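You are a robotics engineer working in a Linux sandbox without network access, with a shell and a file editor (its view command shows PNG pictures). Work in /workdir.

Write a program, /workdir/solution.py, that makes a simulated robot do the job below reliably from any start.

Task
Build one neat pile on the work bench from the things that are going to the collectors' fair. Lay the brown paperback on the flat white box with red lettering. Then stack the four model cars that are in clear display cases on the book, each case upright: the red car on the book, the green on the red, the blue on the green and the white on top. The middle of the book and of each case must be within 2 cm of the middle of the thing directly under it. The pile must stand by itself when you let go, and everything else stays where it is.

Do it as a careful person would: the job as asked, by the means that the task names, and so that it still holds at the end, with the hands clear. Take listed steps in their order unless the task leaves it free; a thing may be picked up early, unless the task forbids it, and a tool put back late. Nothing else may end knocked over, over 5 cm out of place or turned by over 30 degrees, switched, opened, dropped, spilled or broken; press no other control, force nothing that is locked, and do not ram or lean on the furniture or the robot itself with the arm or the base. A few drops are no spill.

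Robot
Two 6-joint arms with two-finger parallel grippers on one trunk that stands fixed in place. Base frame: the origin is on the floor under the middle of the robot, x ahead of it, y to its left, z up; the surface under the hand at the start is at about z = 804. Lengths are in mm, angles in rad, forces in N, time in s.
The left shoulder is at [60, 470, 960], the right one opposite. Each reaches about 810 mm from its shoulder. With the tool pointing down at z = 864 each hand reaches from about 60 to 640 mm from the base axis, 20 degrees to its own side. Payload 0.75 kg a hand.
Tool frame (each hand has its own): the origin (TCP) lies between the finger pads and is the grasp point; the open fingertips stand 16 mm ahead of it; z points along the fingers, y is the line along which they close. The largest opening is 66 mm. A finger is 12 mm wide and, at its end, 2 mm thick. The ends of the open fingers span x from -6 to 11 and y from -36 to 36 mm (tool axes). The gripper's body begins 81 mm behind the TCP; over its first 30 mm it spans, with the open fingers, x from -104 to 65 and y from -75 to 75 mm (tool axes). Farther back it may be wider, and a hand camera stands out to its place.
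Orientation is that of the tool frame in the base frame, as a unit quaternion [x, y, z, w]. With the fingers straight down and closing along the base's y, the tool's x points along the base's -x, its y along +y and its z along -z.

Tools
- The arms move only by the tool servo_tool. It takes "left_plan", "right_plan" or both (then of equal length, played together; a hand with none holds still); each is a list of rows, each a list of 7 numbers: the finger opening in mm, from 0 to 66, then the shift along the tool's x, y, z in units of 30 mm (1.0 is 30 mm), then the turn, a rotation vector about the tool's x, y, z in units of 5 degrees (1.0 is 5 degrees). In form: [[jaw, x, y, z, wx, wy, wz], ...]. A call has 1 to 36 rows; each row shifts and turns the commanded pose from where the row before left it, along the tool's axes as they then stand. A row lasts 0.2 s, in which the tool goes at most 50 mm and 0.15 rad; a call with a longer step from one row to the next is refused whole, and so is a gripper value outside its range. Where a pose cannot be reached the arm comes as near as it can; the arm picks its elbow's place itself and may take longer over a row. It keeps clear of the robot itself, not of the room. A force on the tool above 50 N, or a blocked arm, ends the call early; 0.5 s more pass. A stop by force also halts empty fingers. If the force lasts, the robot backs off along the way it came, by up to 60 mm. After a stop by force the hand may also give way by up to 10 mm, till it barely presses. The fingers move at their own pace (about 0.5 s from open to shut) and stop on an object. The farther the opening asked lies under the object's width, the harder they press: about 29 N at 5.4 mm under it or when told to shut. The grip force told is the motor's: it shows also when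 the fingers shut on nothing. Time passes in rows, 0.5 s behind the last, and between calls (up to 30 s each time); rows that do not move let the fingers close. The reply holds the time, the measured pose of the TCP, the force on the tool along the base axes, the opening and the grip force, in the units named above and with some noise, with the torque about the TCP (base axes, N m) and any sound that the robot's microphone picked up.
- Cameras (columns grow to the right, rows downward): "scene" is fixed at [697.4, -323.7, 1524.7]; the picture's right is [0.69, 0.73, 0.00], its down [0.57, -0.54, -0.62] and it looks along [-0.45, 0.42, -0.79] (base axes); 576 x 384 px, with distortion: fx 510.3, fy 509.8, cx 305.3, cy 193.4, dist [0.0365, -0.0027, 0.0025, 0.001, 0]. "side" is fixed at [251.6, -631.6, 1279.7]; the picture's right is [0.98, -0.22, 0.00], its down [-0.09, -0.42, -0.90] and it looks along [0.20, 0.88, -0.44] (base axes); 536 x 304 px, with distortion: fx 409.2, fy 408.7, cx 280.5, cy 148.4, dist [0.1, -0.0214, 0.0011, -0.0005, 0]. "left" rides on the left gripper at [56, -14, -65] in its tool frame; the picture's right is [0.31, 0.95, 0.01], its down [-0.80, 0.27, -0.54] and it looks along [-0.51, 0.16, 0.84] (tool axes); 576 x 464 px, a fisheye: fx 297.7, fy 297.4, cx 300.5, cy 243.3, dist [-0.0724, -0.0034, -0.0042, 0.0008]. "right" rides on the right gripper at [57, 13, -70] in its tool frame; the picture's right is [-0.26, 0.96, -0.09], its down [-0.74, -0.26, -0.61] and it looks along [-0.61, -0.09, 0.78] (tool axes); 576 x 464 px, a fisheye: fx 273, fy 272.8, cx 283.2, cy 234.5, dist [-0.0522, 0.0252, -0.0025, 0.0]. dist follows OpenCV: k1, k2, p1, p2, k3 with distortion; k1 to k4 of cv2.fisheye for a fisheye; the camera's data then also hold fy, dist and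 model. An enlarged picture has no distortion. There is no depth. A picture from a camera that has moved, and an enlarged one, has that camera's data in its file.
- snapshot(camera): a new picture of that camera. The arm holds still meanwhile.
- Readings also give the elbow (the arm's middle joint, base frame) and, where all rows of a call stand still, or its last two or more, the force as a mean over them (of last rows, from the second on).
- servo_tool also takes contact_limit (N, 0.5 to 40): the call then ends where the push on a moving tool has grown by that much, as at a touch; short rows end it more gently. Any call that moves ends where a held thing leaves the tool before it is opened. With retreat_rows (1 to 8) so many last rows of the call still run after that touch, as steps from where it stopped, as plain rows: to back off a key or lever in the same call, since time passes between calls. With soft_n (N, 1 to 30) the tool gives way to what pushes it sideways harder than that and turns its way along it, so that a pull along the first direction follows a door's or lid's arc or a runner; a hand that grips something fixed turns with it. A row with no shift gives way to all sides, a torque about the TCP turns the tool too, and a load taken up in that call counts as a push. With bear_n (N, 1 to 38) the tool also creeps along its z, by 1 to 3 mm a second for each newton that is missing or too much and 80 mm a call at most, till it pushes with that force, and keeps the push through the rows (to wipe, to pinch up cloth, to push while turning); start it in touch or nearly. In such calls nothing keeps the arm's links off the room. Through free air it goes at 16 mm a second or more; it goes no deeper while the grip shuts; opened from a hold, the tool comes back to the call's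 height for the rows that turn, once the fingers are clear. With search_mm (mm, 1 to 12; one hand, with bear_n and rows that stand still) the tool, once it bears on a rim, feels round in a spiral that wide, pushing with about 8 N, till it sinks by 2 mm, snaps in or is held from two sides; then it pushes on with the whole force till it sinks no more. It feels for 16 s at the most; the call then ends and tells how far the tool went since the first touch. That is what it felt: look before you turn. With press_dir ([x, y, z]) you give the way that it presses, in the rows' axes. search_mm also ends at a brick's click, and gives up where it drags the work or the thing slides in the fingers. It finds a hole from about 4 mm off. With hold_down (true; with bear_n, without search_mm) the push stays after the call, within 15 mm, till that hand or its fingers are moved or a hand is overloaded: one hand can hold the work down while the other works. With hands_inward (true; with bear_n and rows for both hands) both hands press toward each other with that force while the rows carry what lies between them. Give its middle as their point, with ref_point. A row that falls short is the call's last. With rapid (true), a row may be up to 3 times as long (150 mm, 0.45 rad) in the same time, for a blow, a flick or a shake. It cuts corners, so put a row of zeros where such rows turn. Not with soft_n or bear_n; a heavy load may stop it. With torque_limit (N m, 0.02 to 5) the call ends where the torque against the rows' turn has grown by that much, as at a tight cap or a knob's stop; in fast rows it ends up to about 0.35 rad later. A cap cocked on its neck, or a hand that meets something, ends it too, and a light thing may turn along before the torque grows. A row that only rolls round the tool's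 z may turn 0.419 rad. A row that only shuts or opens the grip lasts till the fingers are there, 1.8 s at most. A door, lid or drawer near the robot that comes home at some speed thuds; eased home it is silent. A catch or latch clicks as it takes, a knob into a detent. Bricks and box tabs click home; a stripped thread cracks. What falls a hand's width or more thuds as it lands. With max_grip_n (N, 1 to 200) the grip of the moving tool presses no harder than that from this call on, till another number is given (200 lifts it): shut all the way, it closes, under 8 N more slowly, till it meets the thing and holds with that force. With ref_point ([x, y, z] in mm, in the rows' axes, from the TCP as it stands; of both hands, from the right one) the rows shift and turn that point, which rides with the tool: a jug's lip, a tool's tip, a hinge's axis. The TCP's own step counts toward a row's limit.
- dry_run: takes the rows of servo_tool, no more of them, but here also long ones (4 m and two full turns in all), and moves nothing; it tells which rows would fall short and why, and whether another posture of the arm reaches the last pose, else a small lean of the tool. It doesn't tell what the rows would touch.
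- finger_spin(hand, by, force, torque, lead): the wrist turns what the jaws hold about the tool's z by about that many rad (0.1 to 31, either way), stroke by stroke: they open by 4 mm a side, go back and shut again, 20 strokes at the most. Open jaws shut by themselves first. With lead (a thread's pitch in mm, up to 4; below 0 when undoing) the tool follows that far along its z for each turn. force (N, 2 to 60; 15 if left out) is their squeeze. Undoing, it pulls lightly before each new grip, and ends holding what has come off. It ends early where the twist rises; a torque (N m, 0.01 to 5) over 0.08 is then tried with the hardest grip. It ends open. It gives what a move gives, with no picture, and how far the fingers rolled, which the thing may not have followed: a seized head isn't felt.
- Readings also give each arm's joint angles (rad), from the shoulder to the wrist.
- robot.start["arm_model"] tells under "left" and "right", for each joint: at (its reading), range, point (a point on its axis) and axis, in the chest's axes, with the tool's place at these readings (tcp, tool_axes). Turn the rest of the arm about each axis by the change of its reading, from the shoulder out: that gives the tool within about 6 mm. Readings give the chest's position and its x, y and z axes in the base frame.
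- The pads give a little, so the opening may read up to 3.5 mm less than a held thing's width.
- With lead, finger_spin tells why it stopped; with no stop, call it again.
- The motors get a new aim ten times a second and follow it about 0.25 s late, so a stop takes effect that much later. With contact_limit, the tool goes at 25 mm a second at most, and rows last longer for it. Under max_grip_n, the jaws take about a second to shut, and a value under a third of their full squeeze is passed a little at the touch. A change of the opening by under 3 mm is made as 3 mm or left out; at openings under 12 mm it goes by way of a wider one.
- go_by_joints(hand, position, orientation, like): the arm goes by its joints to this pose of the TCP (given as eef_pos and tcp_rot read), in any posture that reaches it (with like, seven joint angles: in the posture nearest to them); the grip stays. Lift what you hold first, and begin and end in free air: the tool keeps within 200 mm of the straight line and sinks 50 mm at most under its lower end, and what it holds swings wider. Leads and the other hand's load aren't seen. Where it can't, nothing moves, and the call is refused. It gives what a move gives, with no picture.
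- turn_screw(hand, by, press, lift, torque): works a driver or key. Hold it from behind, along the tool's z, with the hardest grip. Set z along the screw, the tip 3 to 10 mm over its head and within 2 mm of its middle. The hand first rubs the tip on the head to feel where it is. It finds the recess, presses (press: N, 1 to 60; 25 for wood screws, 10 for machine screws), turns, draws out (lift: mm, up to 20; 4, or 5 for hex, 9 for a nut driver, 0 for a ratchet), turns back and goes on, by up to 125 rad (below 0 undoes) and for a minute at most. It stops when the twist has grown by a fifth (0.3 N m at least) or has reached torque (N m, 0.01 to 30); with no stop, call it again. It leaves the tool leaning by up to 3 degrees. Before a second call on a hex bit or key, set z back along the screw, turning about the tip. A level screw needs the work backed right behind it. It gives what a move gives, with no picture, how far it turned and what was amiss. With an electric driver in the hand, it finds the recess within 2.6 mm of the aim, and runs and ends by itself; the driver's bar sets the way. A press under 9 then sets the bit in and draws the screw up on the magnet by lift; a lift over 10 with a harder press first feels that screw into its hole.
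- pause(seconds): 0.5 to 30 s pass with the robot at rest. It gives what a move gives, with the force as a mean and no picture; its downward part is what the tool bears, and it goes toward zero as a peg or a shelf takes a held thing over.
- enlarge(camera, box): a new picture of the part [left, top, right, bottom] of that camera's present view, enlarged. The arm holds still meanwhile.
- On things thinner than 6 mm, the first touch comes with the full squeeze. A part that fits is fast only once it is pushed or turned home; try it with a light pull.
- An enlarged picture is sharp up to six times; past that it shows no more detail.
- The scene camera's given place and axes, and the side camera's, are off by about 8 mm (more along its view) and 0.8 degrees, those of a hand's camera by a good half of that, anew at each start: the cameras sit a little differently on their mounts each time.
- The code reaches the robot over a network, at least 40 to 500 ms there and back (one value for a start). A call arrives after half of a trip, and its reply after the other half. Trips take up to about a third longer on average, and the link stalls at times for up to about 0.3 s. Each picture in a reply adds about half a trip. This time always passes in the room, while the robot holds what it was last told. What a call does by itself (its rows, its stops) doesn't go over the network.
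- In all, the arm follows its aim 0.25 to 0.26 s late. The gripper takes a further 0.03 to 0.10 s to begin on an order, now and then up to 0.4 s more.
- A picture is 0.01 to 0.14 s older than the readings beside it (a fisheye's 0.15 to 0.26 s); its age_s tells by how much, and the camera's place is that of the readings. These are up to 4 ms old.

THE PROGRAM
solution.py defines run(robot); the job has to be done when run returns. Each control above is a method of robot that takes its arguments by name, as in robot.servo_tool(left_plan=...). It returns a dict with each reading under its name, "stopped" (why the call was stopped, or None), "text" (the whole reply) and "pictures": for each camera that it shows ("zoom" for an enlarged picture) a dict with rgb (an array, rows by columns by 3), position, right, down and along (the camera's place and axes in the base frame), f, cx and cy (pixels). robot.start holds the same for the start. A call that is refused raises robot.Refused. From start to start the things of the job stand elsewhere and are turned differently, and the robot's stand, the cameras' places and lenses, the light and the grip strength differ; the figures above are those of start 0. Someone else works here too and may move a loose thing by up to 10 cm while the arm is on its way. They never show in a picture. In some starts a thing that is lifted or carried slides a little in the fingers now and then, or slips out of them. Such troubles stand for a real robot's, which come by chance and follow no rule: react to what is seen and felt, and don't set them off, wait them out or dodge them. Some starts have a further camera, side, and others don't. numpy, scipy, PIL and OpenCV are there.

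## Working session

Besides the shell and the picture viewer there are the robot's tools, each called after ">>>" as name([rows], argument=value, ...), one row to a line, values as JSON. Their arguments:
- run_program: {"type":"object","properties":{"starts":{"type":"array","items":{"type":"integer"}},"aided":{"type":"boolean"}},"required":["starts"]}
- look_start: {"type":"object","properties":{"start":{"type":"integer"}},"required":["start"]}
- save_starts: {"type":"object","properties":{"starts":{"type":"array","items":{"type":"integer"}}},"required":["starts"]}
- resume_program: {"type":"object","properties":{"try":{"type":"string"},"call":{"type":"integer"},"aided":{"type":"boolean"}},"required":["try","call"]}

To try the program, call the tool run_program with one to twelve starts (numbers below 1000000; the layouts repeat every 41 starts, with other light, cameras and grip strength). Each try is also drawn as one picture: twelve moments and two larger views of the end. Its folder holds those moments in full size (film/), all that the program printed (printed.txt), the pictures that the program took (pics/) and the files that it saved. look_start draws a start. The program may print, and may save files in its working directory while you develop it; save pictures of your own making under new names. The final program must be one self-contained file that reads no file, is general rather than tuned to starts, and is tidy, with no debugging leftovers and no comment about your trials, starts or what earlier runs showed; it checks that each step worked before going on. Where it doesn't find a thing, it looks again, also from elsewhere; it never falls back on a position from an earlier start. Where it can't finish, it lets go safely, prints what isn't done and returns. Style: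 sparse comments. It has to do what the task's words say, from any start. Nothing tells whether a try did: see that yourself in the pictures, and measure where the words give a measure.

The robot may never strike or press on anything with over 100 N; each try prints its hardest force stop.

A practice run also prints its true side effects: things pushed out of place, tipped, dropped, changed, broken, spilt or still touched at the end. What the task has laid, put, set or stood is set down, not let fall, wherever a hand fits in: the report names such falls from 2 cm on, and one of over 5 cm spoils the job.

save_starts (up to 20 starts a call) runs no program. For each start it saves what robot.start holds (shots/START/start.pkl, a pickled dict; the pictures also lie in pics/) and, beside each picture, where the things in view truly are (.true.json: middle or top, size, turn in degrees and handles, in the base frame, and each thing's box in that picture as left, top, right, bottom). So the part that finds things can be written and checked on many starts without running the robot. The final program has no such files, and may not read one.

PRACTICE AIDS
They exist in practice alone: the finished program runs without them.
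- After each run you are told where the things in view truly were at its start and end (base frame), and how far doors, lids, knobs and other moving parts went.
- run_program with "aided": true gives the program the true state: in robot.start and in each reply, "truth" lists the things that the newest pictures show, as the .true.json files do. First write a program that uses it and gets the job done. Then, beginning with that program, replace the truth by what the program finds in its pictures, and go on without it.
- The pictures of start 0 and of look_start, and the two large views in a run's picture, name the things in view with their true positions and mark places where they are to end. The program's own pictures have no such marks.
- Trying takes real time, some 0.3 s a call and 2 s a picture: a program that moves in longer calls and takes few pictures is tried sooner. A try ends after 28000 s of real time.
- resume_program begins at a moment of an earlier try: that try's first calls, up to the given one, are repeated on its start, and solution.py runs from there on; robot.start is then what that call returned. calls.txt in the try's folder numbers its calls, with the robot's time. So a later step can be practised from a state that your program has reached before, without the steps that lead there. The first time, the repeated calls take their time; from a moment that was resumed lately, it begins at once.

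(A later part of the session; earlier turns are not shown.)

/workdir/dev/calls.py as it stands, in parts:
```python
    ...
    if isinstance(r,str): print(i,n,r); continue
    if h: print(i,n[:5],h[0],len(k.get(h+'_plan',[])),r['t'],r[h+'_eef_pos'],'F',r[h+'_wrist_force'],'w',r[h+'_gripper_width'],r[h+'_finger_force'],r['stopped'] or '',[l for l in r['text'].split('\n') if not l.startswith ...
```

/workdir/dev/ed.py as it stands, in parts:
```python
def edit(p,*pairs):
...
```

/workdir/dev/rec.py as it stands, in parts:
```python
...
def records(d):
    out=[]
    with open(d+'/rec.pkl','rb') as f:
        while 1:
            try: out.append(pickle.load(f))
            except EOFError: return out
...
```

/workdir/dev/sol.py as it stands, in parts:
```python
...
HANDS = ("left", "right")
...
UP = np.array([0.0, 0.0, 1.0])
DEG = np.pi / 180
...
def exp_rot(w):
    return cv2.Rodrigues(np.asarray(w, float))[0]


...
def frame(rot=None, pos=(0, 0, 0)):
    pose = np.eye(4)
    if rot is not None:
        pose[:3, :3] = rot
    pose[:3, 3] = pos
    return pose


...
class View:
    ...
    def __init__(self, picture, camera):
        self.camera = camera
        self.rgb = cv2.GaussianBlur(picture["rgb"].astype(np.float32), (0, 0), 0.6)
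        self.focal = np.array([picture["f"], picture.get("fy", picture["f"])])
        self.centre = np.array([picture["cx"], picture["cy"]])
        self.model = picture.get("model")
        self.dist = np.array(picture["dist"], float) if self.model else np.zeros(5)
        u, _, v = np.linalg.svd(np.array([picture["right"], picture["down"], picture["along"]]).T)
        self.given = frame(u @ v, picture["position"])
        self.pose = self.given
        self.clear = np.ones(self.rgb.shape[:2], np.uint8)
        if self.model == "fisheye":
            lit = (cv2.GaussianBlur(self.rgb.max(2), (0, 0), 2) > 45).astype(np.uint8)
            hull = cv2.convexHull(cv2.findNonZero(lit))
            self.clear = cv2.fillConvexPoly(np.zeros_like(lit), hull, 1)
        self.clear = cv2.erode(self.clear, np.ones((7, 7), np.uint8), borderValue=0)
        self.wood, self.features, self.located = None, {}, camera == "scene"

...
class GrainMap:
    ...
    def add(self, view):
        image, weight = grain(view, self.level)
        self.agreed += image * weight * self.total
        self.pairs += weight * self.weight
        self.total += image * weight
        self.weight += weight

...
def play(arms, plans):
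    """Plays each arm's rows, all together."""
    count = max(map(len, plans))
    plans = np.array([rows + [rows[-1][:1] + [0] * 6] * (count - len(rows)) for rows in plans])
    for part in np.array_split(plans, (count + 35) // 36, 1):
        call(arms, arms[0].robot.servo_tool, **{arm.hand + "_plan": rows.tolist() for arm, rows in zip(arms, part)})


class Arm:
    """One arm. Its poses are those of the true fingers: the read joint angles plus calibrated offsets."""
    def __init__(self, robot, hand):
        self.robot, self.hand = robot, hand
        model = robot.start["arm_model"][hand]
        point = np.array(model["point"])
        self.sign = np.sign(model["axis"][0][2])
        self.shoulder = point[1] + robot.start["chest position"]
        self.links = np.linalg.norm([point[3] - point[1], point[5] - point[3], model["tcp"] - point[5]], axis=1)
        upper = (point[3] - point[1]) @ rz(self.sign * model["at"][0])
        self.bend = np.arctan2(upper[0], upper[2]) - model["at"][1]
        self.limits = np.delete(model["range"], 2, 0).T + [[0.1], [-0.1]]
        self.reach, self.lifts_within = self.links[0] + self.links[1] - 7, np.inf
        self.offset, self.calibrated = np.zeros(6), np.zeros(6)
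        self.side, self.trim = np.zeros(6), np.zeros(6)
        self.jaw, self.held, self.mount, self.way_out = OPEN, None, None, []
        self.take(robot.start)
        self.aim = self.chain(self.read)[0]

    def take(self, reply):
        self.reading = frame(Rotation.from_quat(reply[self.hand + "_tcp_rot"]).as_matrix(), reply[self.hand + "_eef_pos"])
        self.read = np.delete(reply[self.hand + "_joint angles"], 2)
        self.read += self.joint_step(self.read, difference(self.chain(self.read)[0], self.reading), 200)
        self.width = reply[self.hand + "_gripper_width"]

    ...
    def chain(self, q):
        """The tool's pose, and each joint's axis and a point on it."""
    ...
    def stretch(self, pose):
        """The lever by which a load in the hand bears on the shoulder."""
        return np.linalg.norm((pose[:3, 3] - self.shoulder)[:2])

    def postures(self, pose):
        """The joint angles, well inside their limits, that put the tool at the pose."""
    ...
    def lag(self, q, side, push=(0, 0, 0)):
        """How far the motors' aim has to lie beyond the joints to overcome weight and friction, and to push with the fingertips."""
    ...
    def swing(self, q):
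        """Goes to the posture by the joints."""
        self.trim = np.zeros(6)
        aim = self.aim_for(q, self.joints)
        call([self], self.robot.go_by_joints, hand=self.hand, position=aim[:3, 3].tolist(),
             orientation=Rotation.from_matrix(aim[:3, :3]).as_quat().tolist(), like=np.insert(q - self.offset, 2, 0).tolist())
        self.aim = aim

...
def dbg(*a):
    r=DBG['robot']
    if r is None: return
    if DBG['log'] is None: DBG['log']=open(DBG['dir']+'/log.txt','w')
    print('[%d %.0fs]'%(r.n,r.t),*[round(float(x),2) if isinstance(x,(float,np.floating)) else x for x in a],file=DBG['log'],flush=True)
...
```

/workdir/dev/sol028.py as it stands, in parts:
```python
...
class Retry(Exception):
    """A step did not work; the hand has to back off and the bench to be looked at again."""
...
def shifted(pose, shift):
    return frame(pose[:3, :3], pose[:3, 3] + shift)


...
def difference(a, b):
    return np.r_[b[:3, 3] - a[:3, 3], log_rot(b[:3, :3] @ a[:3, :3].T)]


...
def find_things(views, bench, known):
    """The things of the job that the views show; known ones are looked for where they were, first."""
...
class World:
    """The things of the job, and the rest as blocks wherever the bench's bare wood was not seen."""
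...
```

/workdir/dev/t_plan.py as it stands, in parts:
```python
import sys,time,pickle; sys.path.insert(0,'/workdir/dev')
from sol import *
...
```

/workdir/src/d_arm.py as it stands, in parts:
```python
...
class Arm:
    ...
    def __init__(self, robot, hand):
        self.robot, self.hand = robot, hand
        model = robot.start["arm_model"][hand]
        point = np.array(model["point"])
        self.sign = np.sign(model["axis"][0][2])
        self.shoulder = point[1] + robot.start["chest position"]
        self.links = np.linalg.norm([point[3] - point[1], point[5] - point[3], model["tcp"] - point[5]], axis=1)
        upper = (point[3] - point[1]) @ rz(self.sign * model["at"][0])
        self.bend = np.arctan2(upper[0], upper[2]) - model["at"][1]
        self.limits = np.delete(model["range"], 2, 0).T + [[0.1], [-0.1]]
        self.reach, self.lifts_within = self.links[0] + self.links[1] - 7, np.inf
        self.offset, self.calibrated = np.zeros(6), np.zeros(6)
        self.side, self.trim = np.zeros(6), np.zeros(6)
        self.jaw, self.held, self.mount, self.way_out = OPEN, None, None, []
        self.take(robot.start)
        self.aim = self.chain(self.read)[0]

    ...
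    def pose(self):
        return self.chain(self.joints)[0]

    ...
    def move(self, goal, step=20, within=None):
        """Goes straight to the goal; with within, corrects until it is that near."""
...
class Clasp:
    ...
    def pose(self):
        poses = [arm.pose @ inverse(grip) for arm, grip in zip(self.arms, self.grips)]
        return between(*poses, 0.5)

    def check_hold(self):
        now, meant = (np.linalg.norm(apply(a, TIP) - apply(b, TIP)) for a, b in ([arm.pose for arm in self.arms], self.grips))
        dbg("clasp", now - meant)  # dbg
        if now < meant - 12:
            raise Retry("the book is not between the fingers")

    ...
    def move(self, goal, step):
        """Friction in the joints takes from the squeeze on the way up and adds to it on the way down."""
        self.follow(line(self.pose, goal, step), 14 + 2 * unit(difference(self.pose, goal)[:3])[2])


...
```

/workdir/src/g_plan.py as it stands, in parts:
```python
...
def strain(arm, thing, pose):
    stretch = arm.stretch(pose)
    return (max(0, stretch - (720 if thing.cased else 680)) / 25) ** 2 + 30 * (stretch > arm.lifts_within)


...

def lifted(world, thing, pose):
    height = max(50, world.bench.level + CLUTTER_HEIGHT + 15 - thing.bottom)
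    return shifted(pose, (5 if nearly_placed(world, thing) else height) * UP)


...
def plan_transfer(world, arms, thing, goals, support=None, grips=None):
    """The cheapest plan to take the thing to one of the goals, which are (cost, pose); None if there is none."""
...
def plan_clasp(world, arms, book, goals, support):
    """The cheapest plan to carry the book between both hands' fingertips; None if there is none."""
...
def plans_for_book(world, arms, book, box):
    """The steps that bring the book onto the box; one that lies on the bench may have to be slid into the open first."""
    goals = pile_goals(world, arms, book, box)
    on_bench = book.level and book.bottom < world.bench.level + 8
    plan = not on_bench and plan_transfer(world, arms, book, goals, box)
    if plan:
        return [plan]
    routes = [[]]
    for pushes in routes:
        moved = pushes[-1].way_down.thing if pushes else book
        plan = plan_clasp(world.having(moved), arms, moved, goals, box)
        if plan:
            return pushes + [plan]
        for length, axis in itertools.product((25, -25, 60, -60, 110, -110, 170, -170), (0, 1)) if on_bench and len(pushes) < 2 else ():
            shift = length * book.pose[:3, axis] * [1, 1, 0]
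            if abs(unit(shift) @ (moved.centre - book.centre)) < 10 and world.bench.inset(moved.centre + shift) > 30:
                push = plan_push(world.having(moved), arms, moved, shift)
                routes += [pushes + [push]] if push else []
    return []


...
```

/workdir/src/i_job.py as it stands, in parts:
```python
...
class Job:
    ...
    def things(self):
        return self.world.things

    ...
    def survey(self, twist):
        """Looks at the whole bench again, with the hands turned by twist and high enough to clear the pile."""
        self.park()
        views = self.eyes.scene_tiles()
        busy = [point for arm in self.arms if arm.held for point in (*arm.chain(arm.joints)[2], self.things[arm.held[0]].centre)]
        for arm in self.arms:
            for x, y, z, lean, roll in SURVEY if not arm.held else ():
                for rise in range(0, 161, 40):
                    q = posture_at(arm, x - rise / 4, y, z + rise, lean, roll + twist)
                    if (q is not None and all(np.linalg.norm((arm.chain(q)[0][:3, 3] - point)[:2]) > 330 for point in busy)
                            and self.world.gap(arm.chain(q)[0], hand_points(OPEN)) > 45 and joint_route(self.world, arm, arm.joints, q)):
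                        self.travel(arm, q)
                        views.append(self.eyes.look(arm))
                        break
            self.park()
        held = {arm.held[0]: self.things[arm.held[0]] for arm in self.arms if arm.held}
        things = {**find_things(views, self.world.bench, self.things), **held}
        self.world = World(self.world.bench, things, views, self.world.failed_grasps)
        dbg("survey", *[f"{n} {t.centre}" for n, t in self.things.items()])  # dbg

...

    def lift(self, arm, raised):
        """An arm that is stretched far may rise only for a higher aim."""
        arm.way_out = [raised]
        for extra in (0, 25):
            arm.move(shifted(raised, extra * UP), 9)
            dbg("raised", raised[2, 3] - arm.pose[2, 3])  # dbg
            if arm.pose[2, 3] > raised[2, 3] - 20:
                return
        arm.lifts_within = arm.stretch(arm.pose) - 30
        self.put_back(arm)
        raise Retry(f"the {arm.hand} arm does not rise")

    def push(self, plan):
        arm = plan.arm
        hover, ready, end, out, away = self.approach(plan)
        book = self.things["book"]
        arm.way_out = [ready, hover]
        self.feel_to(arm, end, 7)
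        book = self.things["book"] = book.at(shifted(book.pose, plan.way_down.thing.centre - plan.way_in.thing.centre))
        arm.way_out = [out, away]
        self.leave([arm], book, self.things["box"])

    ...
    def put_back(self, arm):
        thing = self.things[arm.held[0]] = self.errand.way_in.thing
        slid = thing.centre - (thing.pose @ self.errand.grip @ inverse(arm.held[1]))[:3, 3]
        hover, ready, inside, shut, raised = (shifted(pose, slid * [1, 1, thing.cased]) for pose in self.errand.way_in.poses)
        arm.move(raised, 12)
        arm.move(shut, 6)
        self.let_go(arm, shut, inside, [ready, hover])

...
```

View /workdir/view/a.png

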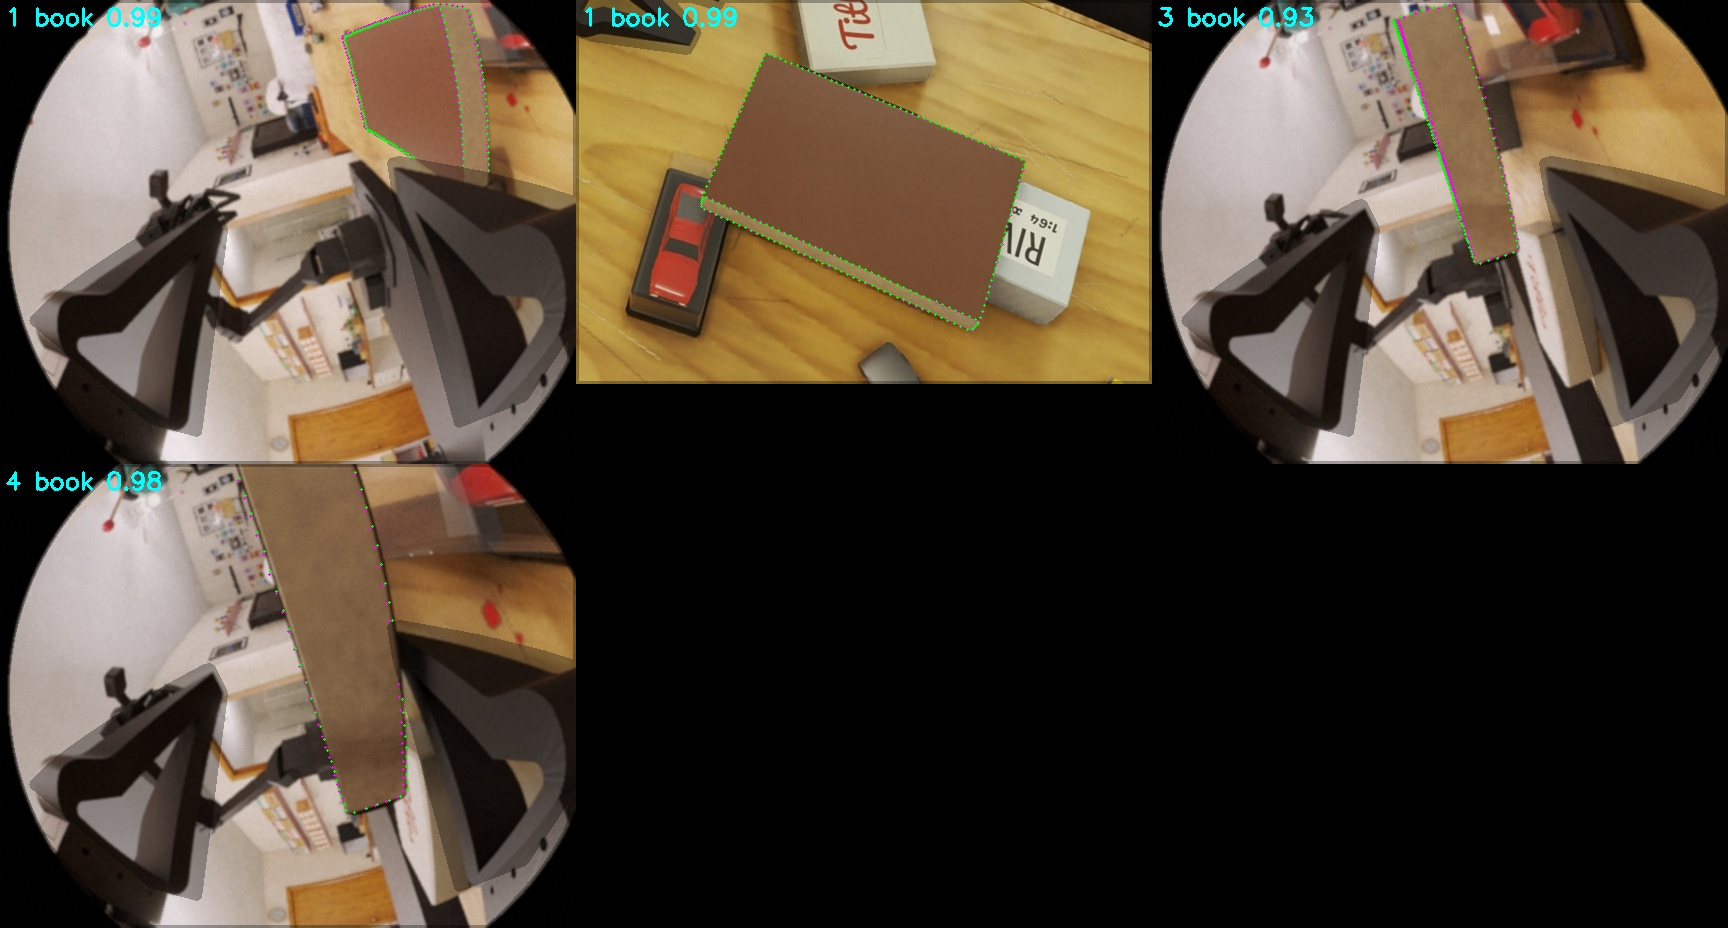

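```bash
cd /workdir && cat > /tmp/t.py <<'EOF'
import sys,glob,pickle; sys.path.insert(0,'/workdir/dev')
from sol import *
from rec import records
class R: pass
rows=[]
for d in sorted(glob.glob('/workdir/runs/0[12]*_start*')):
    try: log=records(d)
    except Exception: continue
    r=R(); r.start=log[0][2]
    if 'arm_model' not in r.start: continue
    for h in HANDS:
        a=Arm(r,h); a.limits=a.limits+[[-.1],[.1]]; a.reach+=7; aim=None
        for i,(n,k,rep) in enumerate(log):
            if isinstance(rep,str): continue
            if n=='go_by_joints' and k['hand']==h: aim=frame(Rotation.from_quat(k['orientation']).as_matrix(),k['position'])
            elif n=='servo_tool' and h+'_plan' in k and aim is not None:
                for row in k[h+'_plan']: aim=aim@frame(exp_rot(np.array(row[4:])*5*DEG),np.array(row[1:4])*30)
            else: continue
            a.take(rep); P=a.postures(aim)
            if P:
                q=min(P,key=lambda p:np.abs(p-a.read).max()); pose,axes,pts=a.chain(a.read); out=np.cross(axes[1],UP)
                L=-a.lag(a.read,np.zeros(6))[1]/0.0147; w=rep[h+'_gripper_width']; kind=0 if rep[h+'_finger_force']<10 else 1 if w>40 else 2
                rows.append((d[-12:].replace('_start','_').strip('s/'),h[0],i,kind,L,a.stretch(pose),(q-a.read)[1]*1000,a.lag(a.read,-np.ones(6))[1]*1000))
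            if rep['stopped']: aim=None
pickle.dump(rows,open('/tmp/rows.pk','wb'))
for kind in (2,1,0):
    print('kind',kind); seen=set(); n=0
    for r in sorted([r for r in rows if r[3]==kind and r[6]<-35],key=lambda r:-r[4]):
        if r[:2] in seen: continue
        seen.add(r[:2]); worst=min((x for x in rows if x[:2]==r[:2] and x[3]==kind and x[4]>r[4]-.15),key=lambda x:x[6]-x[7]); n+=1
        if n<(24,14,10)[2-kind]: print('%s%s L%.2f s%.0f x%.0f'%(worst[0],worst[1],worst[4],worst[5],worst[6]-worst[7]),end=' | ')
    print()
EOF
OMP_NUM_THREADS=1 python /tmp/t.py
```

```text
kind 2
025_29r L2.20 s740 x-47 | 013_11r L2.17 s628 x0 | 028_38r L2.15 s706 x-67 | 021_7r L2.14 s721 x-11 | 011_5r L2.13 s728 x-13 | 012_5r L2.13 s728 x-13 | 022_28r L2.00 s671 x-12 | 014_2r L2.00 s688 x-17 | 023_6l L2.00 s586 x-1 | 022_17l L1.95 s509 x-5 | 013_40r L1.91 s654 x2 | 024_98r L1.85 s612 x-11 | 024_40l L1.83 s449 x-7 | 021_15r L1.79 s629 x-9 | 028_39l L1.76 s499 x-13 | 022_24l L1.67 s473 x-7 | 023_24l L1.67 s473 x-8 | 023_21l L1.66 s470 x-10 | 013_33l L1.67 s475 x-13 | 023_20l L1.63 s410 x-10 | 027_29r L1.61 s518 x-14 | 028_75r L1.61 s441 x3 | 013_5l L1.59 s558 x-11 | 
kind 1
027_34r L2.23 s718 x-7 | 028_75r L2.21 s655 x-9 | 021_3r L2.13 s697 x-5 | 022_28l L2.11 s618 x-8 | 025_18l L2.22 s673 x-5 | 027_18l L2.21 s672 x2 | 021_10l L2.14 s617 x0 | 021_12l L2.21 s685 x-5 | 028_30r L2.21 s706 x0 | 028_39l L2.21 s669 x-6 | 028_36l L2.20 s642 x-10 | 021_7r L2.20 s709 x2 | 013_5l L2.20 s684 x-2 | 
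kind 0
028_75r L2.21 s657 x-4 | 027_34r L2.22 s716 x-4 | 018_1r L2.21 s675 x-77 | 025_18l L2.22 s673 x-3 | 019_16r L2.23 s680 x-57 | 027_18l L2.22 s671 x-4 | 021_10l L2.14 s616 x0 | 018_40r L2.21 s723 x-14 | 028_30r L2.21 s706 x3 | 
```

```bash
cd /workdir && cat > /tmp/e.py <<'EOF'
import sys; sys.path.insert(0,'/workdir/dev')
from ed import edit
edit('g_plan.py',('''    return (max(0, stretch - (720 if thing.cased else 680)) / 25) ** 2 + 30 * (stretch > arm.lifts_within)''',
'''    excess = (stretch - 720) / 25 if thing.cased else (stretch - 660) / 15
    return max(0, excess) ** 2 + 60 * (stretch > arm.lifts_within[thing.cased])'''),
('''    plan = not on_bench and plan_transfer(world, arms, book, goals, box)
    if plan:
        return [plan]
''','''    plan = not on_bench and plan_transfer(world, arms, book, goals, box)
    if plan:
        return [plan if plan.cost < 60 else plan_clasp(world, arms, book, goals, box) or plan]
'''))
edit('d_arm.py',('self.reach, self.lifts_within = self.links[0] + self.links[1] - 7, np.inf','self.reach, self.lifts_within = self.links[0] + self.links[1] - 7, {False: np.inf, True: np.inf}'))
edit('i_job.py',('''        things = {**find_things(views, self.world.bench, self.things), **held}
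        self.world = World(self.world.bench, things, views, self.world.failed_grasps)
''','''        found = find_things(views, self.world.bench, self.things)
        if held:
            self.things.update({**found, **held})
        else:
            self.world = World(self.world.bench, found, views, self.world.failed_grasps)
'''),
('    def lift','    def push','''    def lift(self, arm, raised):
        """An arm that is stretched far may rise only for a higher aim, or not at all."""
        arm.way_out = [raised]
        with contextlib.suppress(Retry):
            for extra in (0, 25):
                arm.move(shifted(raised, extra * UP), 9)
                dbg("raised", raised[2, 3] - arm.pose[2, 3])  # dbg
                if arm.pose[2, 3] > raised[2, 3] - 20:
                    return
        arm.lifts_within[self.check_hold(arm).cased] = arm.stretch(arm.pose) - 30
        self.put_back(arm)
        raise Retry(f"the {arm.hand} arm does not rise")

'''),
('''        arm.move(raised, 12)
''','''        if np.linalg.norm(difference(arm.pose, raised)[:2]) > 12:
            arm.move(raised, 12)
'''))
EOF
python /tmp/e.py && ./build.sh && cat dev/mkviews.py | head -30; for s in 36 37 38 39 75; do cp runs/028_start$s/w1.pk cache/world$s.pk; done;  echo 38 5 7 29 2 28 40 11 | OMP_NUM_THREADS=1 xargs -P2 -n1 python dev/t_plan.py | cut -c1-330
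```

```text
"""Caches the first survey's views and bench of runs as cache/V<start>.pk"""
import sys,pickle; sys.path.insert(0,'/workdir/dev')
from sol import *
from rec import *
for a in sys.argv[1:]:
    r=Replay('/workdir/runs/'+a.replace('_','_start')); r.log=r.log[:60]; job=Job(r)
    try: views=job.eyes.first_survey()
    except End as e: print(a,e); continue
    b=Bench(views,job.eyes.map)
    for v in views: v.features={}
    pickle.dump((views,b),open('/workdir/cache/V%s.pk'%a.split('_')[1],'wb'))
5 box y-76 book l c8(0 3) [ 0 34] p11>31 z850 y-76 7s | book l c2(0 1) [70 40] p12>19 z850 y-76 | red l c1(0 0) [-3  0] p51>51 z884 y-76 | green r c10(1 0) [-16   0] p62>62 z931 y-76 | blue r c1(0 0) [2 0] p62>62 z978 y-76 | white r c1(0 0) [2 0] p62>62 z1025 y-76
38 box y32 book l c13(3 7) [ 52 -30] p25>25 z848 y-58 20s | red l c0(0 0) [0 0] p90>90 z882 y-58 | green r c8(0 2) [-11   0] p41>41 z929 y-58 | blue l c0(0 0) [-1  0] p75>75 z976 y-58 | white r c0(0 0) [0 0] p90>90 z830 y-45 | white l c1(0 0) [-2  0] p62>62 z1023 y-58
29 box y-70 book l c4(1 2) [ 59 -12] p12>25 z844 y-70 4s | red r c0(0 0) [1 0] p75>75 z879 y-70 | green r c1(0 0) [1 0] p75>75 z926 y-70 | blue r c1(0 0) [2 0] p62>62 z973 y-70 | white r c1(0 0) [2 0] p62>62 z1020 y-70
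7 box y75 green l c9(0 0) [-25   0] p51>51 z827 y-45 11s | book l c12(5 4) [-52  30] p37>25 z845 y75 9s | book l c10(3 5) [-54  45] p32>31 z845 y75 6s | red l c0(0 0) [0 0] p90>90 z880 y75 | green l c1(0 0) [2 0] p62>62 z927 y75 | blue r c3(0 0) [-11   0] p41>41 z974 y75 | white r c5(0 2) [-11   0] p41>41 z1021 y75
28 box y84 green r c13(2 0) [-30  -2] p61>61 z825 y-90 17s | book r c9(1 5) [-61  24] p10>25 z843 y84 9s | red l c1(0 0) [2 0] p62>62 z877 y84 | green l c2(2 0) [-2  0] p62>62 z924 y84 | blue l c0(0 0) [-1  0] p75>75 z971 y84 | white r c3(0 0) [-11   0] p41>41 z1018 y84
40 box y-59 book l c18(1 10) [  0 -35] p63>37 z850 y-59 16s | book r c3(2 1) [67  0] p25>25 z850 y-59 | red l c33(11 10) [26 -4] p59>59 z885 y31 | green r c1(0 0) [2 0] p62>62 z932 y31 | blue r c1(0 0) [-2  0] p62>62 z979 y31 | white r c1(0 0) [3 0] p51>51 z1026 y31
11 box y-53 book l c15(1 5) [12 34] p17>37 z839 y-53 16s | book l c3(2 1) [67  0] p25>25 z839 y-53 | red l c0(0 0) [-1  0] p75>75 z874 y-53 | white r c5(0 0) [17  0] p51>51 z822 y0 | green r c12(1 2) [31  0] p51>51 z921 y-53 | blue r c2(0 0) [3 0] p41>41 z968 y-53 | white r c11(3 2) [ 3 -2] p41>41 z1015 y-53
2 box y61 white r c2(0 0) [-12   0] p62>62 z814 y-90 21s | blue r c0(0 0) [0 0] p90>90 z814 y-90 21s | green r c2(0 1) [-2  0] p62>62 z814 y45 18s | book r c18(0 7) [-59  34] p12>25 z832 y-29 17s | red l c0(0 0) [0 0] p90>90 z867 y-29 | green r c0(0 0) [0 0] p90>90 z814 y-45 | green l c0(0 0) [-1  0] p75>75 z914 y-29 | blue l c0
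```

```bash
cd /workdir && cp dev/sol.py dev/sol029.py
```

```text
(no output)
```

>>> run_program(starts=[38,93,41,45,48,55])

```text
start 38: the program ran to its end; ended at 753 s after 495 calls; force stops 0; side effects: none; picture: runs/029_start38/film.png
truly, at the start (base frame, mm): paperback middle [426.0, 215.0, 865.0], turned 92.0 degrees; document box middle [281.0, 162.0, 822.0], turned -148.0 degrees; cased model car middle [502.0, 126.0, 831.0], turned 10.0 degrees; cased model car middle [482.0, -83.0, 831.0], turned 18.0 degrees; cased model car middle [294.0, -55.0, 831.0], turned -80.0 degrees; cased model car middle [417.0, -228.0, 831.0], turned -108.0 degrees; parts box middle [406.0, 301.0, 831.0], turned -88.0 degrees; paint jar cap middle [591.0, -107.0, 847.0], turned -80.0 degrees; paint jar middle [591.0, -107.0, 824.0], turned -80.0 degrees; flat rechargeable battery middle [568.0, -282.0, 814.0], turned 5.0 degrees; dull fastback body shell middle [524.0, 293.0, 816.0], turned -121.0 degrees; paint jar cap middle [656.0, -58.0, 847.0], turned -120.0 degrees; flat rechargeable battery middle [631.0, -201.0, 814.0], turned 39.0 degrees; paint jar cap middle [667.0, -117.0, 847.0], turned -29.0 degrees; paint jar middle [656.0, -58.0, 824.0], turned -120.0 degrees; paint jar middle [667.0, -117.0, 824.0], turned -29.0 degrees
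truly, at the end (base frame, mm): paperback middle [245.0, 147.0, 848.0], turned 17.0 degrees; document box middle [246.0, 147.0, 822.0], turned -158.0 degrees; cased model car middle [245.0, 146.0, 882.0], turned 80.0 degrees; cased model car middle [248.0, 147.0, 929.0], turned 79.0 degrees; cased model car middle [247.0, 146.0, 976.0], turned -101.0 degrees; cased model car middle [247.0, 145.0, 1023.0], turned -100.0 degrees; parts box middle [405.0, 303.0, 831.0], turned -86.0 degrees; front wheels middle [471.0, 408.0, 824.0], turned to -0.0 degrees (shut 0.0, open 360.0); rebuilt sedan middle [477.0, 430.0, 818.0], turned -107.0 degrees; resin window mould middle [521.0, -423.0, 814.0], turned -118.0 degrees; resin window mould middle [529.0, -508.0, 814.0], turned -36.0 degrees; dull fastback body shell middle [524.0, 293.0, 816.0], turned -121.0 degrees; scrap sedan middle [512.0, 706.0, 818.0], turned -98.0 degrees
truly, parts that move: front wheels turns from 0 (shut) to 360 (open) degrees: -0 at the start, -0 to -0 on the way, -0 at the end; press lever turns from 0 (shut) to 85 (open) degrees: -0 at the start, -0 to -0 on the way, -0 at the end; rear wheels turns from 0 (shut) to 360 (open) degrees: -0 at the start, -0 to -0 on the way, -0 at the end; front wheels turns from 0 (shut) to 360 (open) degrees: -0 at the start, -0 to -0 on the way, -0 at the end; front wheels turns from 0 (shut) to 360 (open) degrees: -0 at the start, -0 to -0 on the way, -0 at the end; buffer switch turns from -12 (shut) to 12 (open) degrees: -12 at the start, -12 to -12 on the way, -12 at the end; sealer switch turns from -12 (shut) to 12 (open) degrees: -12 at the start, -12 to -12 on the way, -12 at the end; battery contact spring slides from 0 (shut) to 2 (open) mm: -0 at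 the start, -0 to -0 on the way, -0 at the end
there is no place for the book
the blue is not where it should be

start 93: the program ran to its end; ended at 594 s after 472 calls; force stops 0; side effects: none; picture: runs/029_start93/film.png
truly, at the start (base frame, mm): paperback middle [453.0, 254.0, 846.0], turned 93.0 degrees; document box middle [339.0, 72.0, 816.0], turned 128.0 degrees; cased model car middle [540.0, 95.0, 824.0], turned -7.0 degrees; cased model car middle [501.0, -7.0, 824.0], turned 7.0 degrees; cased model car middle [395.0, -196.0, 824.0], turned -89.0 degrees; cased model car middle [562.0, -92.0, 824.0], turned -80.0 degrees; parts box middle [449.0, 344.0, 826.0], turned -87.0 degrees; paint jar cap middle [626.0, -30.0, 841.0], turned -53.0 degrees; dull van body shell middle [640.0, 212.0, 815.0], turned -155.0 degrees; paint jar middle [626.0, -30.0, 818.0], turned -53.0 degrees; flat rechargeable battery middle [641.0, -165.0, 808.0], turned -33.0 degrees; flat rechargeable battery middle [637.0, -238.0, 808.0], turned 4.0 degrees; front wheels middle [517.0, 434.0, 818.0], turned to -0.0 degrees (shut 0.0, open 360.0); flat rechargeable battery middle [638.0, -278.0, 808.0], turned 10.0 degrees; polishing compound bar middle [689.0, 101.0, 813.0], turned 13.0 degrees; dull fastback body shell middle [609.0, 348.0, 809.0], turned -110.0 degrees
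truly, at the end (base frame, mm): paperback middle [332.0, 61.0, 842.0], turned 41.0 degrees; document box middle [339.0, 72.0, 816.0], turned 128.0 degrees; cased model car middle [334.0, 61.0, 876.0], turned -52.0 degrees; cased model car middle [334.0, 65.0, 923.0], turned 127.0 degrees; cased model car middle [331.0, 69.0, 970.0], turned -51.0 degrees; cased model car middle [331.0, 71.0, 1017.0], turned -52.0 degrees; parts box middle [449.0, 344.0, 826.0], turned -87.0 degrees; front wheels middle [517.0, 434.0, 818.0], turned to -0.0 degrees (shut 0.0, open 360.0); rebuilt sedan middle [524.0, 457.0, 812.0], turned -108.0 degrees; rear wheels middle [531.0, 479.0, 818.0], turned to -0.0 degrees (shut 0.0, open 360.0); resin window mould middle [545.0, -470.0, 808.0], turned -81.0 degrees
truly, parts that move: front wheels turns from 0 (shut) to 360 (open) degrees: -0 at the start, -0 to -0 on the way, -0 at the end; rear wheels turns from 0 (shut) to 360 (open) degrees: -0 at the start, -0 to -0 on the way, -0 at the end; front wheels turns from 0 (shut) to 360 (open) degrees: -0 at the start, -0 to -0 on the way, -0 at the end; front wheels turns from 0 (shut) to 360 (open) degrees: -0 at the start, -0 to -0 on the way, -0 at the end; rear wheels turns from 0 (shut) to 360 (open) degrees: -0 at the start, -0 to -0 on the way, -0 at the end; rear wheels turns from 0 (shut) to 360 (open) degrees: -0 at the start, -0 to -0 on the way, -0 at the end; sealer switch turns from -12 (shut) to 12 (open) degrees: -12 at the start, -12 to -12 on the way, -12 at the end; battery contact spring slides from 0 (shut) to 2 (open) mm: -0 at the start, -0 to -0 on the way, -0 at the end
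there is no place for the book
the left arm cannot follow its path
the left arm cannot follow its path
the left arm cannot follow its path

start 41: the program ran to its end; ended at 396 s after 286 calls; force stops 0; side effects: none; picture: runs/029_start41/film.png
truly, at the start (base frame, mm): paperback middle [480.0, 252.0, 867.0], turned -93.0 degrees; document box middle [353.0, 88.0, 819.0], turned 67.0 degrees; cased model car middle [509.0, 111.0, 827.0], turned -4.0 degrees; cased model car middle [499.0, -71.0, 827.0], turned -1.0 degrees; cased model car middle [304.0, -85.0, 827.0], turned -97.0 degrees; cased model car middle [392.0, -126.0, 827.0], turned -94.0 degrees; parts box middle [480.0, 251.0, 830.0], turned -93.0 degrees; paint jar cap middle [585.0, -170.0, 844.0], turned -108.0 degrees; paint jar middle [585.0, -170.0, 821.0], turned -108.0 degrees; dull fastback body shell middle [597.0, 255.0, 812.0], turned -117.0 degrees; paint jar cap middle [630.0, -235.0, 844.0], turned -63.0 degrees; paint jar middle [630.0, -235.0, 821.0], turned -63.0 degrees; front wheels middle [649.0, 342.0, 821.0], turned to -0.0 degrees (shut 0.0, open 360.0); flat rechargeable battery middle [632.0, -297.0, 811.0], turned -18.0 degrees; paint jar cap middle [702.0, -157.0, 844.0], turned -101.0 degrees; rebuilt sedan middle [653.0, 366.0, 815.0], turned -100.0 degrees
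truly, at the end (base frame, mm): paperback middle [356.0, 91.0, 845.0], turned -111.0 degrees; document box middle [356.0, 85.0, 819.0], turned 67.0 degrees; cased model car middle [357.0, 89.0, 879.0], turned -112.0 degrees; cased model car middle [360.0, 90.0, 926.0], turned 68.0 degrees; cased model car middle [359.0, 91.0, 973.0], turned -112.0 degrees; cased model car middle [361.0, 95.0, 1020.0], turned -112.0 degrees; resin window mould middle [513.0, -469.0, 811.0], turned -83.0 degrees; parts box middle [480.0, 251.0, 830.0], turned -93.0 degrees; resin window mould middle [552.0, -554.0, 811.0], turned -83.0 degrees; front wheels middle [593.0, 481.0, 819.0], turned to -0.0 degrees (shut 0.0, open 360.0)
truly, parts that move: front wheels turns from 0 (shut) to 360 (open) degrees: -0 at the start, -0 to -0 on the way, -0 at the end; front wheels turns from 0 (shut) to 360 (open) degrees: -0 at the start, -0 to -0 on the way, -0 at the end; front wheels turns from 0 (shut) to 360 (open) degrees: -0 at the start, -0 to -0 on the way, -0 at the end; rear wheels turns from 0 (shut) to 360 (open) degrees: -0 at the start, -0 to -0 on the way, -0 at the end; rear wheels turns from 0 (shut) to 360 (open) degrees: -0 at the start, -0 to -0 on the way, -0 at the end; rear wheels turns from 0 (shut) to 360 (open) degrees: -0 at the start, -0 to -0 on the way, -0 at the end; press lever turns from 0 (shut) to 85 (open) degrees: -0 at the start, -0 to -0 on the way, -0 at the end; battery contact spring slides from 0 (shut) to 2 (open) mm: -0 at the start, -0 to -0 on the way, -0 at the end

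start 45: the program ran to its end; ended at 802 s after 451 calls; force stops 0; side effects: none; picture: runs/029_start45/film.png
truly, at the start (base frame, mm): paperback middle [318.0, 249.0, 833.0], turned -90.0 degrees; document box middle [307.0, 31.0, 811.0], turned 84.0 degrees; cased model car middle [392.0, 140.0, 820.0], turned -15.0 degrees; cased model car middle [530.0, -67.0, 820.0], turned 13.0 degrees; cased model car middle [312.0, -278.0, 820.0], turned -106.0 degrees; cased model car middle [431.0, -257.0, 820.0], turned -71.0 degrees; paint jar cap middle [576.0, -142.0, 836.0], turned -102.0 degrees; paint jar middle [576.0, -142.0, 813.0], turned -102.0 degrees; flat rechargeable battery middle [541.0, -248.0, 803.0], turned -3.0 degrees; parts box middle [438.0, 294.0, 823.0], turned -89.0 degrees; paint jar cap middle [637.0, -39.0, 836.0], turned -79.0 degrees; paint jar middle [637.0, -39.0, 813.0], turned -79.0 degrees; flat rechargeable battery middle [604.0, -334.0, 803.0], turned 8.0 degrees; flat rechargeable battery middle [640.0, -288.0, 803.0], turned -16.0 degrees; paint jar cap middle [692.0, -191.0, 836.0], turned -103.0 degrees; paint jar middle [692.0, -191.0, 813.0], turned -103.0 degrees
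truly, at the end (base frame, mm): paperback middle [312.0, 31.0, 837.0], turned 180.0 degrees; document box middle [307.0, 29.0, 811.0], turned 84.0 degrees; cased model car middle [312.0, 31.0, 871.0], turned 177.0 degrees; cased model car middle [313.0, 32.0, 918.0], turned -3.0 degrees; cased model car middle [313.0, 31.0, 965.0], turned 177.0 degrees; cased model car middle [312.0, 30.0, 1012.0], turned 177.0 degrees; parts box middle [438.0, 294.0, 823.0], turned -89.0 degrees; resin window mould middle [542.0, -433.0, 803.0], turned -70.0 degrees; front wheels middle [552.0, 354.0, 813.0], turned to -0.0 degrees (shut 0.0, open 360.0); rear wheels middle [566.0, 399.0, 813.0], turned to -0.0 degrees (shut 0.0, open 360.0); rebuilt sedan middle [559.0, 377.0, 807.0], turned -108.0 degrees
truly, parts that move: front wheels turns from 0 (shut) to 360 (open) degrees: -0 at the start, -0 to -0 on the way, -0 at the end; rear wheels turns from 0 (shut) to 360 (open) degrees: -0 at the start, -0 to -0 on the way, -0 at the end; front wheels turns from 0 (shut) to 360 (open) degrees: -0 at the start, -0 to -0 on the way, -0 at the end; front wheels turns from 0 (shut) to 360 (open) degrees: -0 at the start, -0 to -0 on the way, -0 at the end; press lever turns from 0 (shut) to 85 (open) degrees: -0 at the start, -0 to -0 on the way, -0 at the end; rear wheels turns from 0 (shut) to 360 (open) degrees: -0 at the start, -0 to -0 on the way, -0 at the end; rear wheels turns from 0 (shut) to 360 (open) degrees: -0 at the start, -0 to -0 on the way, -0 at the end; battery contact spring slides from 0 (shut) to 2 (open) mm: -0 at the start, -0 to -0 on the way, -0 at the end
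the right arm does not rise
the green is not where it should be

start 48: the program ran to its end; ended at 1036 s after 545 calls; force stops 0; side effects: safe papers was pushed out of place; picture: runs/029_start48/film.png
truly, at the start (base frame, mm): paperback middle [464.0, 217.0, 863.0], turned 91.0 degrees; document box middle [356.0, 183.0, 818.0], turned 74.0 degrees; cased model car middle [542.0, 181.0, 826.0], turned 8.0 degrees; cased model car middle [592.0, 59.0, 826.0], turned 17.0 degrees; cased model car middle [325.0, -199.0, 826.0], turned -85.0 degrees; cased model car middle [408.0, -199.0, 826.0], turned -79.0 degrees; parts box middle [461.0, 306.0, 828.0], turned -88.0 degrees; paint jar cap middle [614.0, -49.0, 843.0], turned -147.0 degrees; paint jar middle [614.0, -49.0, 820.0], turned -147.0 degrees; flat rechargeable battery middle [585.0, -249.0, 810.0], turned -50.0 degrees; paint jar cap middle [637.0, -180.0, 843.0], turned -123.0 degrees; paint jar middle [637.0, -180.0, 820.0], turned -123.0 degrees; paint jar cap middle [686.0, -128.0, 843.0], turned -82.0 degrees; paint jar middle [686.0, -128.0, 820.0], turned -82.0 degrees; dull fastback body shell middle [614.0, 274.0, 811.0], turned -43.0 degrees; front wheels middle [591.0, 367.0, 820.0], turned to -0.0 degrees (shut 0.0, open 360.0)
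truly, at the end (base frame, mm): paperback middle [291.0, 82.0, 844.0], turned -154.0 degrees; document box middle [286.0, 78.0, 818.0], turned 40.0 degrees; cased model car middle [290.0, 82.0, 878.0], turned -47.0 degrees; cased model car middle [289.0, 79.0, 925.0], turned -48.0 degrees; cased model car middle [289.0, 81.0, 972.0], turned -49.0 degrees; cased model car middle [289.0, 82.0, 1019.0], turned -49.0 degrees; parts box middle [462.0, 304.0, 828.0], turned -88.0 degrees; front wheels middle [553.0, 522.0, 818.0], turned to -0.0 degrees (shut 0.0, open 360.0); rebuilt coupe middle [567.0, 541.0, 813.0], turned -127.0 degrees; rear wheels middle [580.0, 559.0, 818.0], turned to -0.0 degrees (shut 0.0, open 360.0); rear wheels middle [596.0, 414.0, 820.0], turned to -0.0 degrees (shut 0.0, open 360.0); front wheels middle [591.0, 367.0, 820.0], turned to -0.0 degrees (shut 0.0, open 360.0); rebuilt sedan middle [593.0, 391.0, 814.0], turned -96.0 degrees
truly, parts that move: front wheels turns from 0 (shut) to 360 (open) degrees: -0 at the start, -0 to -0 on the way, -0 at the end; rear wheels turns from 0 (shut) to 360 (open) degrees: -0 at the start, -0 to -0 on the way, -0 at the end; rear wheels turns from 0 (shut) to 360 (open) degrees: -0 at the start, -0 to -0 on the way, -0 at the end; front wheels turns from 0 (shut) to 360 (open) degrees: -0 at the start, -0 to -0 on the way, -0 at the end; front wheels turns from 0 (shut) to 360 (open) degrees: -0 at the start, -0 to -0 on the way, -0 at the end; rear wheels turns from 0 (shut) to 360 (open) degrees: -0 at the start, -0 to -0 on the way, -0 at the end; buffer switch turns from -12 (shut) to 12 (open) degrees: -12 at the start, -12 to -12 on the way, -12 at the end; sealer switch turns from -12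 (shut) to 12 (open) degrees: -12 at the start, -12 to -12 on the way, -12 at the end
the book is not where it should be
not found: box

start 55: the program ran to its end; ended at 491 s after 315 calls; force stops 0; side effects: none; picture: runs/029_start55/film.png
truly, at the start (base frame, mm): paperback middle [456.0, 303.0, 863.0], turned -86.0 degrees; document box middle [365.0, -50.0, 813.0], turned 83.0 degrees; cased model car middle [489.0, 130.0, 822.0], turned 14.0 degrees; cased model car middle [577.0, -43.0, 822.0], turned 13.0 degrees; cased model car middle [326.0, -184.0, 822.0], turned -81.0 degrees; cased model car middle [452.0, -85.0, 822.0], turned -94.0 degrees; parts box middle [456.0, 302.0, 825.0], turned -86.0 degrees; paint jar cap middle [629.0, -113.0, 839.0], turned -110.0 degrees; paint jar middle [629.0, -113.0, 815.0], turned -110.0 degrees; flat rechargeable battery middle [625.0, -240.0, 806.0], turned 5.0 degrees; dull van body shell middle [594.0, 135.0, 812.0], turned -69.0 degrees; paint jar cap middle [666.0, -171.0, 839.0], turned -130.0 degrees; paint jar middle [666.0, -171.0, 815.0], turned -130.0 degrees; dull fastback body shell middle [612.0, 239.0, 807.0], turned -78.0 degrees; resin window mould middle [570.0, -379.0, 805.0], turned -69.0 degrees; paint jar cap middle [698.0, -84.0, 839.0], turned -125.0 degrees
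truly, at the end (base frame, mm): paperback middle [365.0, -37.0, 839.0], turned 176.0 degrees; document box middle [365.0, -50.0, 813.0], turned 83.0 degrees; cased model car middle [365.0, -37.0, 874.0], turned -67.0 degrees; cased model car middle [367.0, -35.0, 921.0], turned 113.0 degrees; cased model car middle [366.0, -34.0, 968.0], turned -67.0 degrees; cased model car middle [366.0, -35.0, 1015.0], turned -66.0 degrees; parts box middle [457.0, 296.0, 825.0], turned -86.0 degrees; rear wheels middle [549.0, 440.0, 816.0], turned to -0.0 degrees (shut 0.0, open 360.0); rebuilt sedan middle [564.0, 422.0, 809.0], turned -50.0 degrees; front wheels middle [580.0, 404.0, 816.0], turned to -0.0 degrees (shut 0.0, open 360.0)
truly, parts that move: rear wheels turns from 0 (shut) to 360 (open) degrees: -0 at the start, -0 to -0 on the way, -0 at the end; front wheels turns from 0 (shut) to 360 (open) degrees: -0 at the start, -0 to -0 on the way, -0 at the end; rear wheels turns from 0 (shut) to 360 (open) degrees: -0 at the start, -0 to -0 on the way, -0 at the end; front wheels turns from 0 (shut) to 360 (open) degrees: -0 at the start, -0 to -0 on the way, -0 at the end; front wheels turns from 0 (shut) to 360 (open) degrees: -0 at the start, -0 to -0 on the way, -0 at the end; rear wheels turns from 0 (shut) to 360 (open) degrees: -0 at the start, -0 to -0 on the way, -0 at the end
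```

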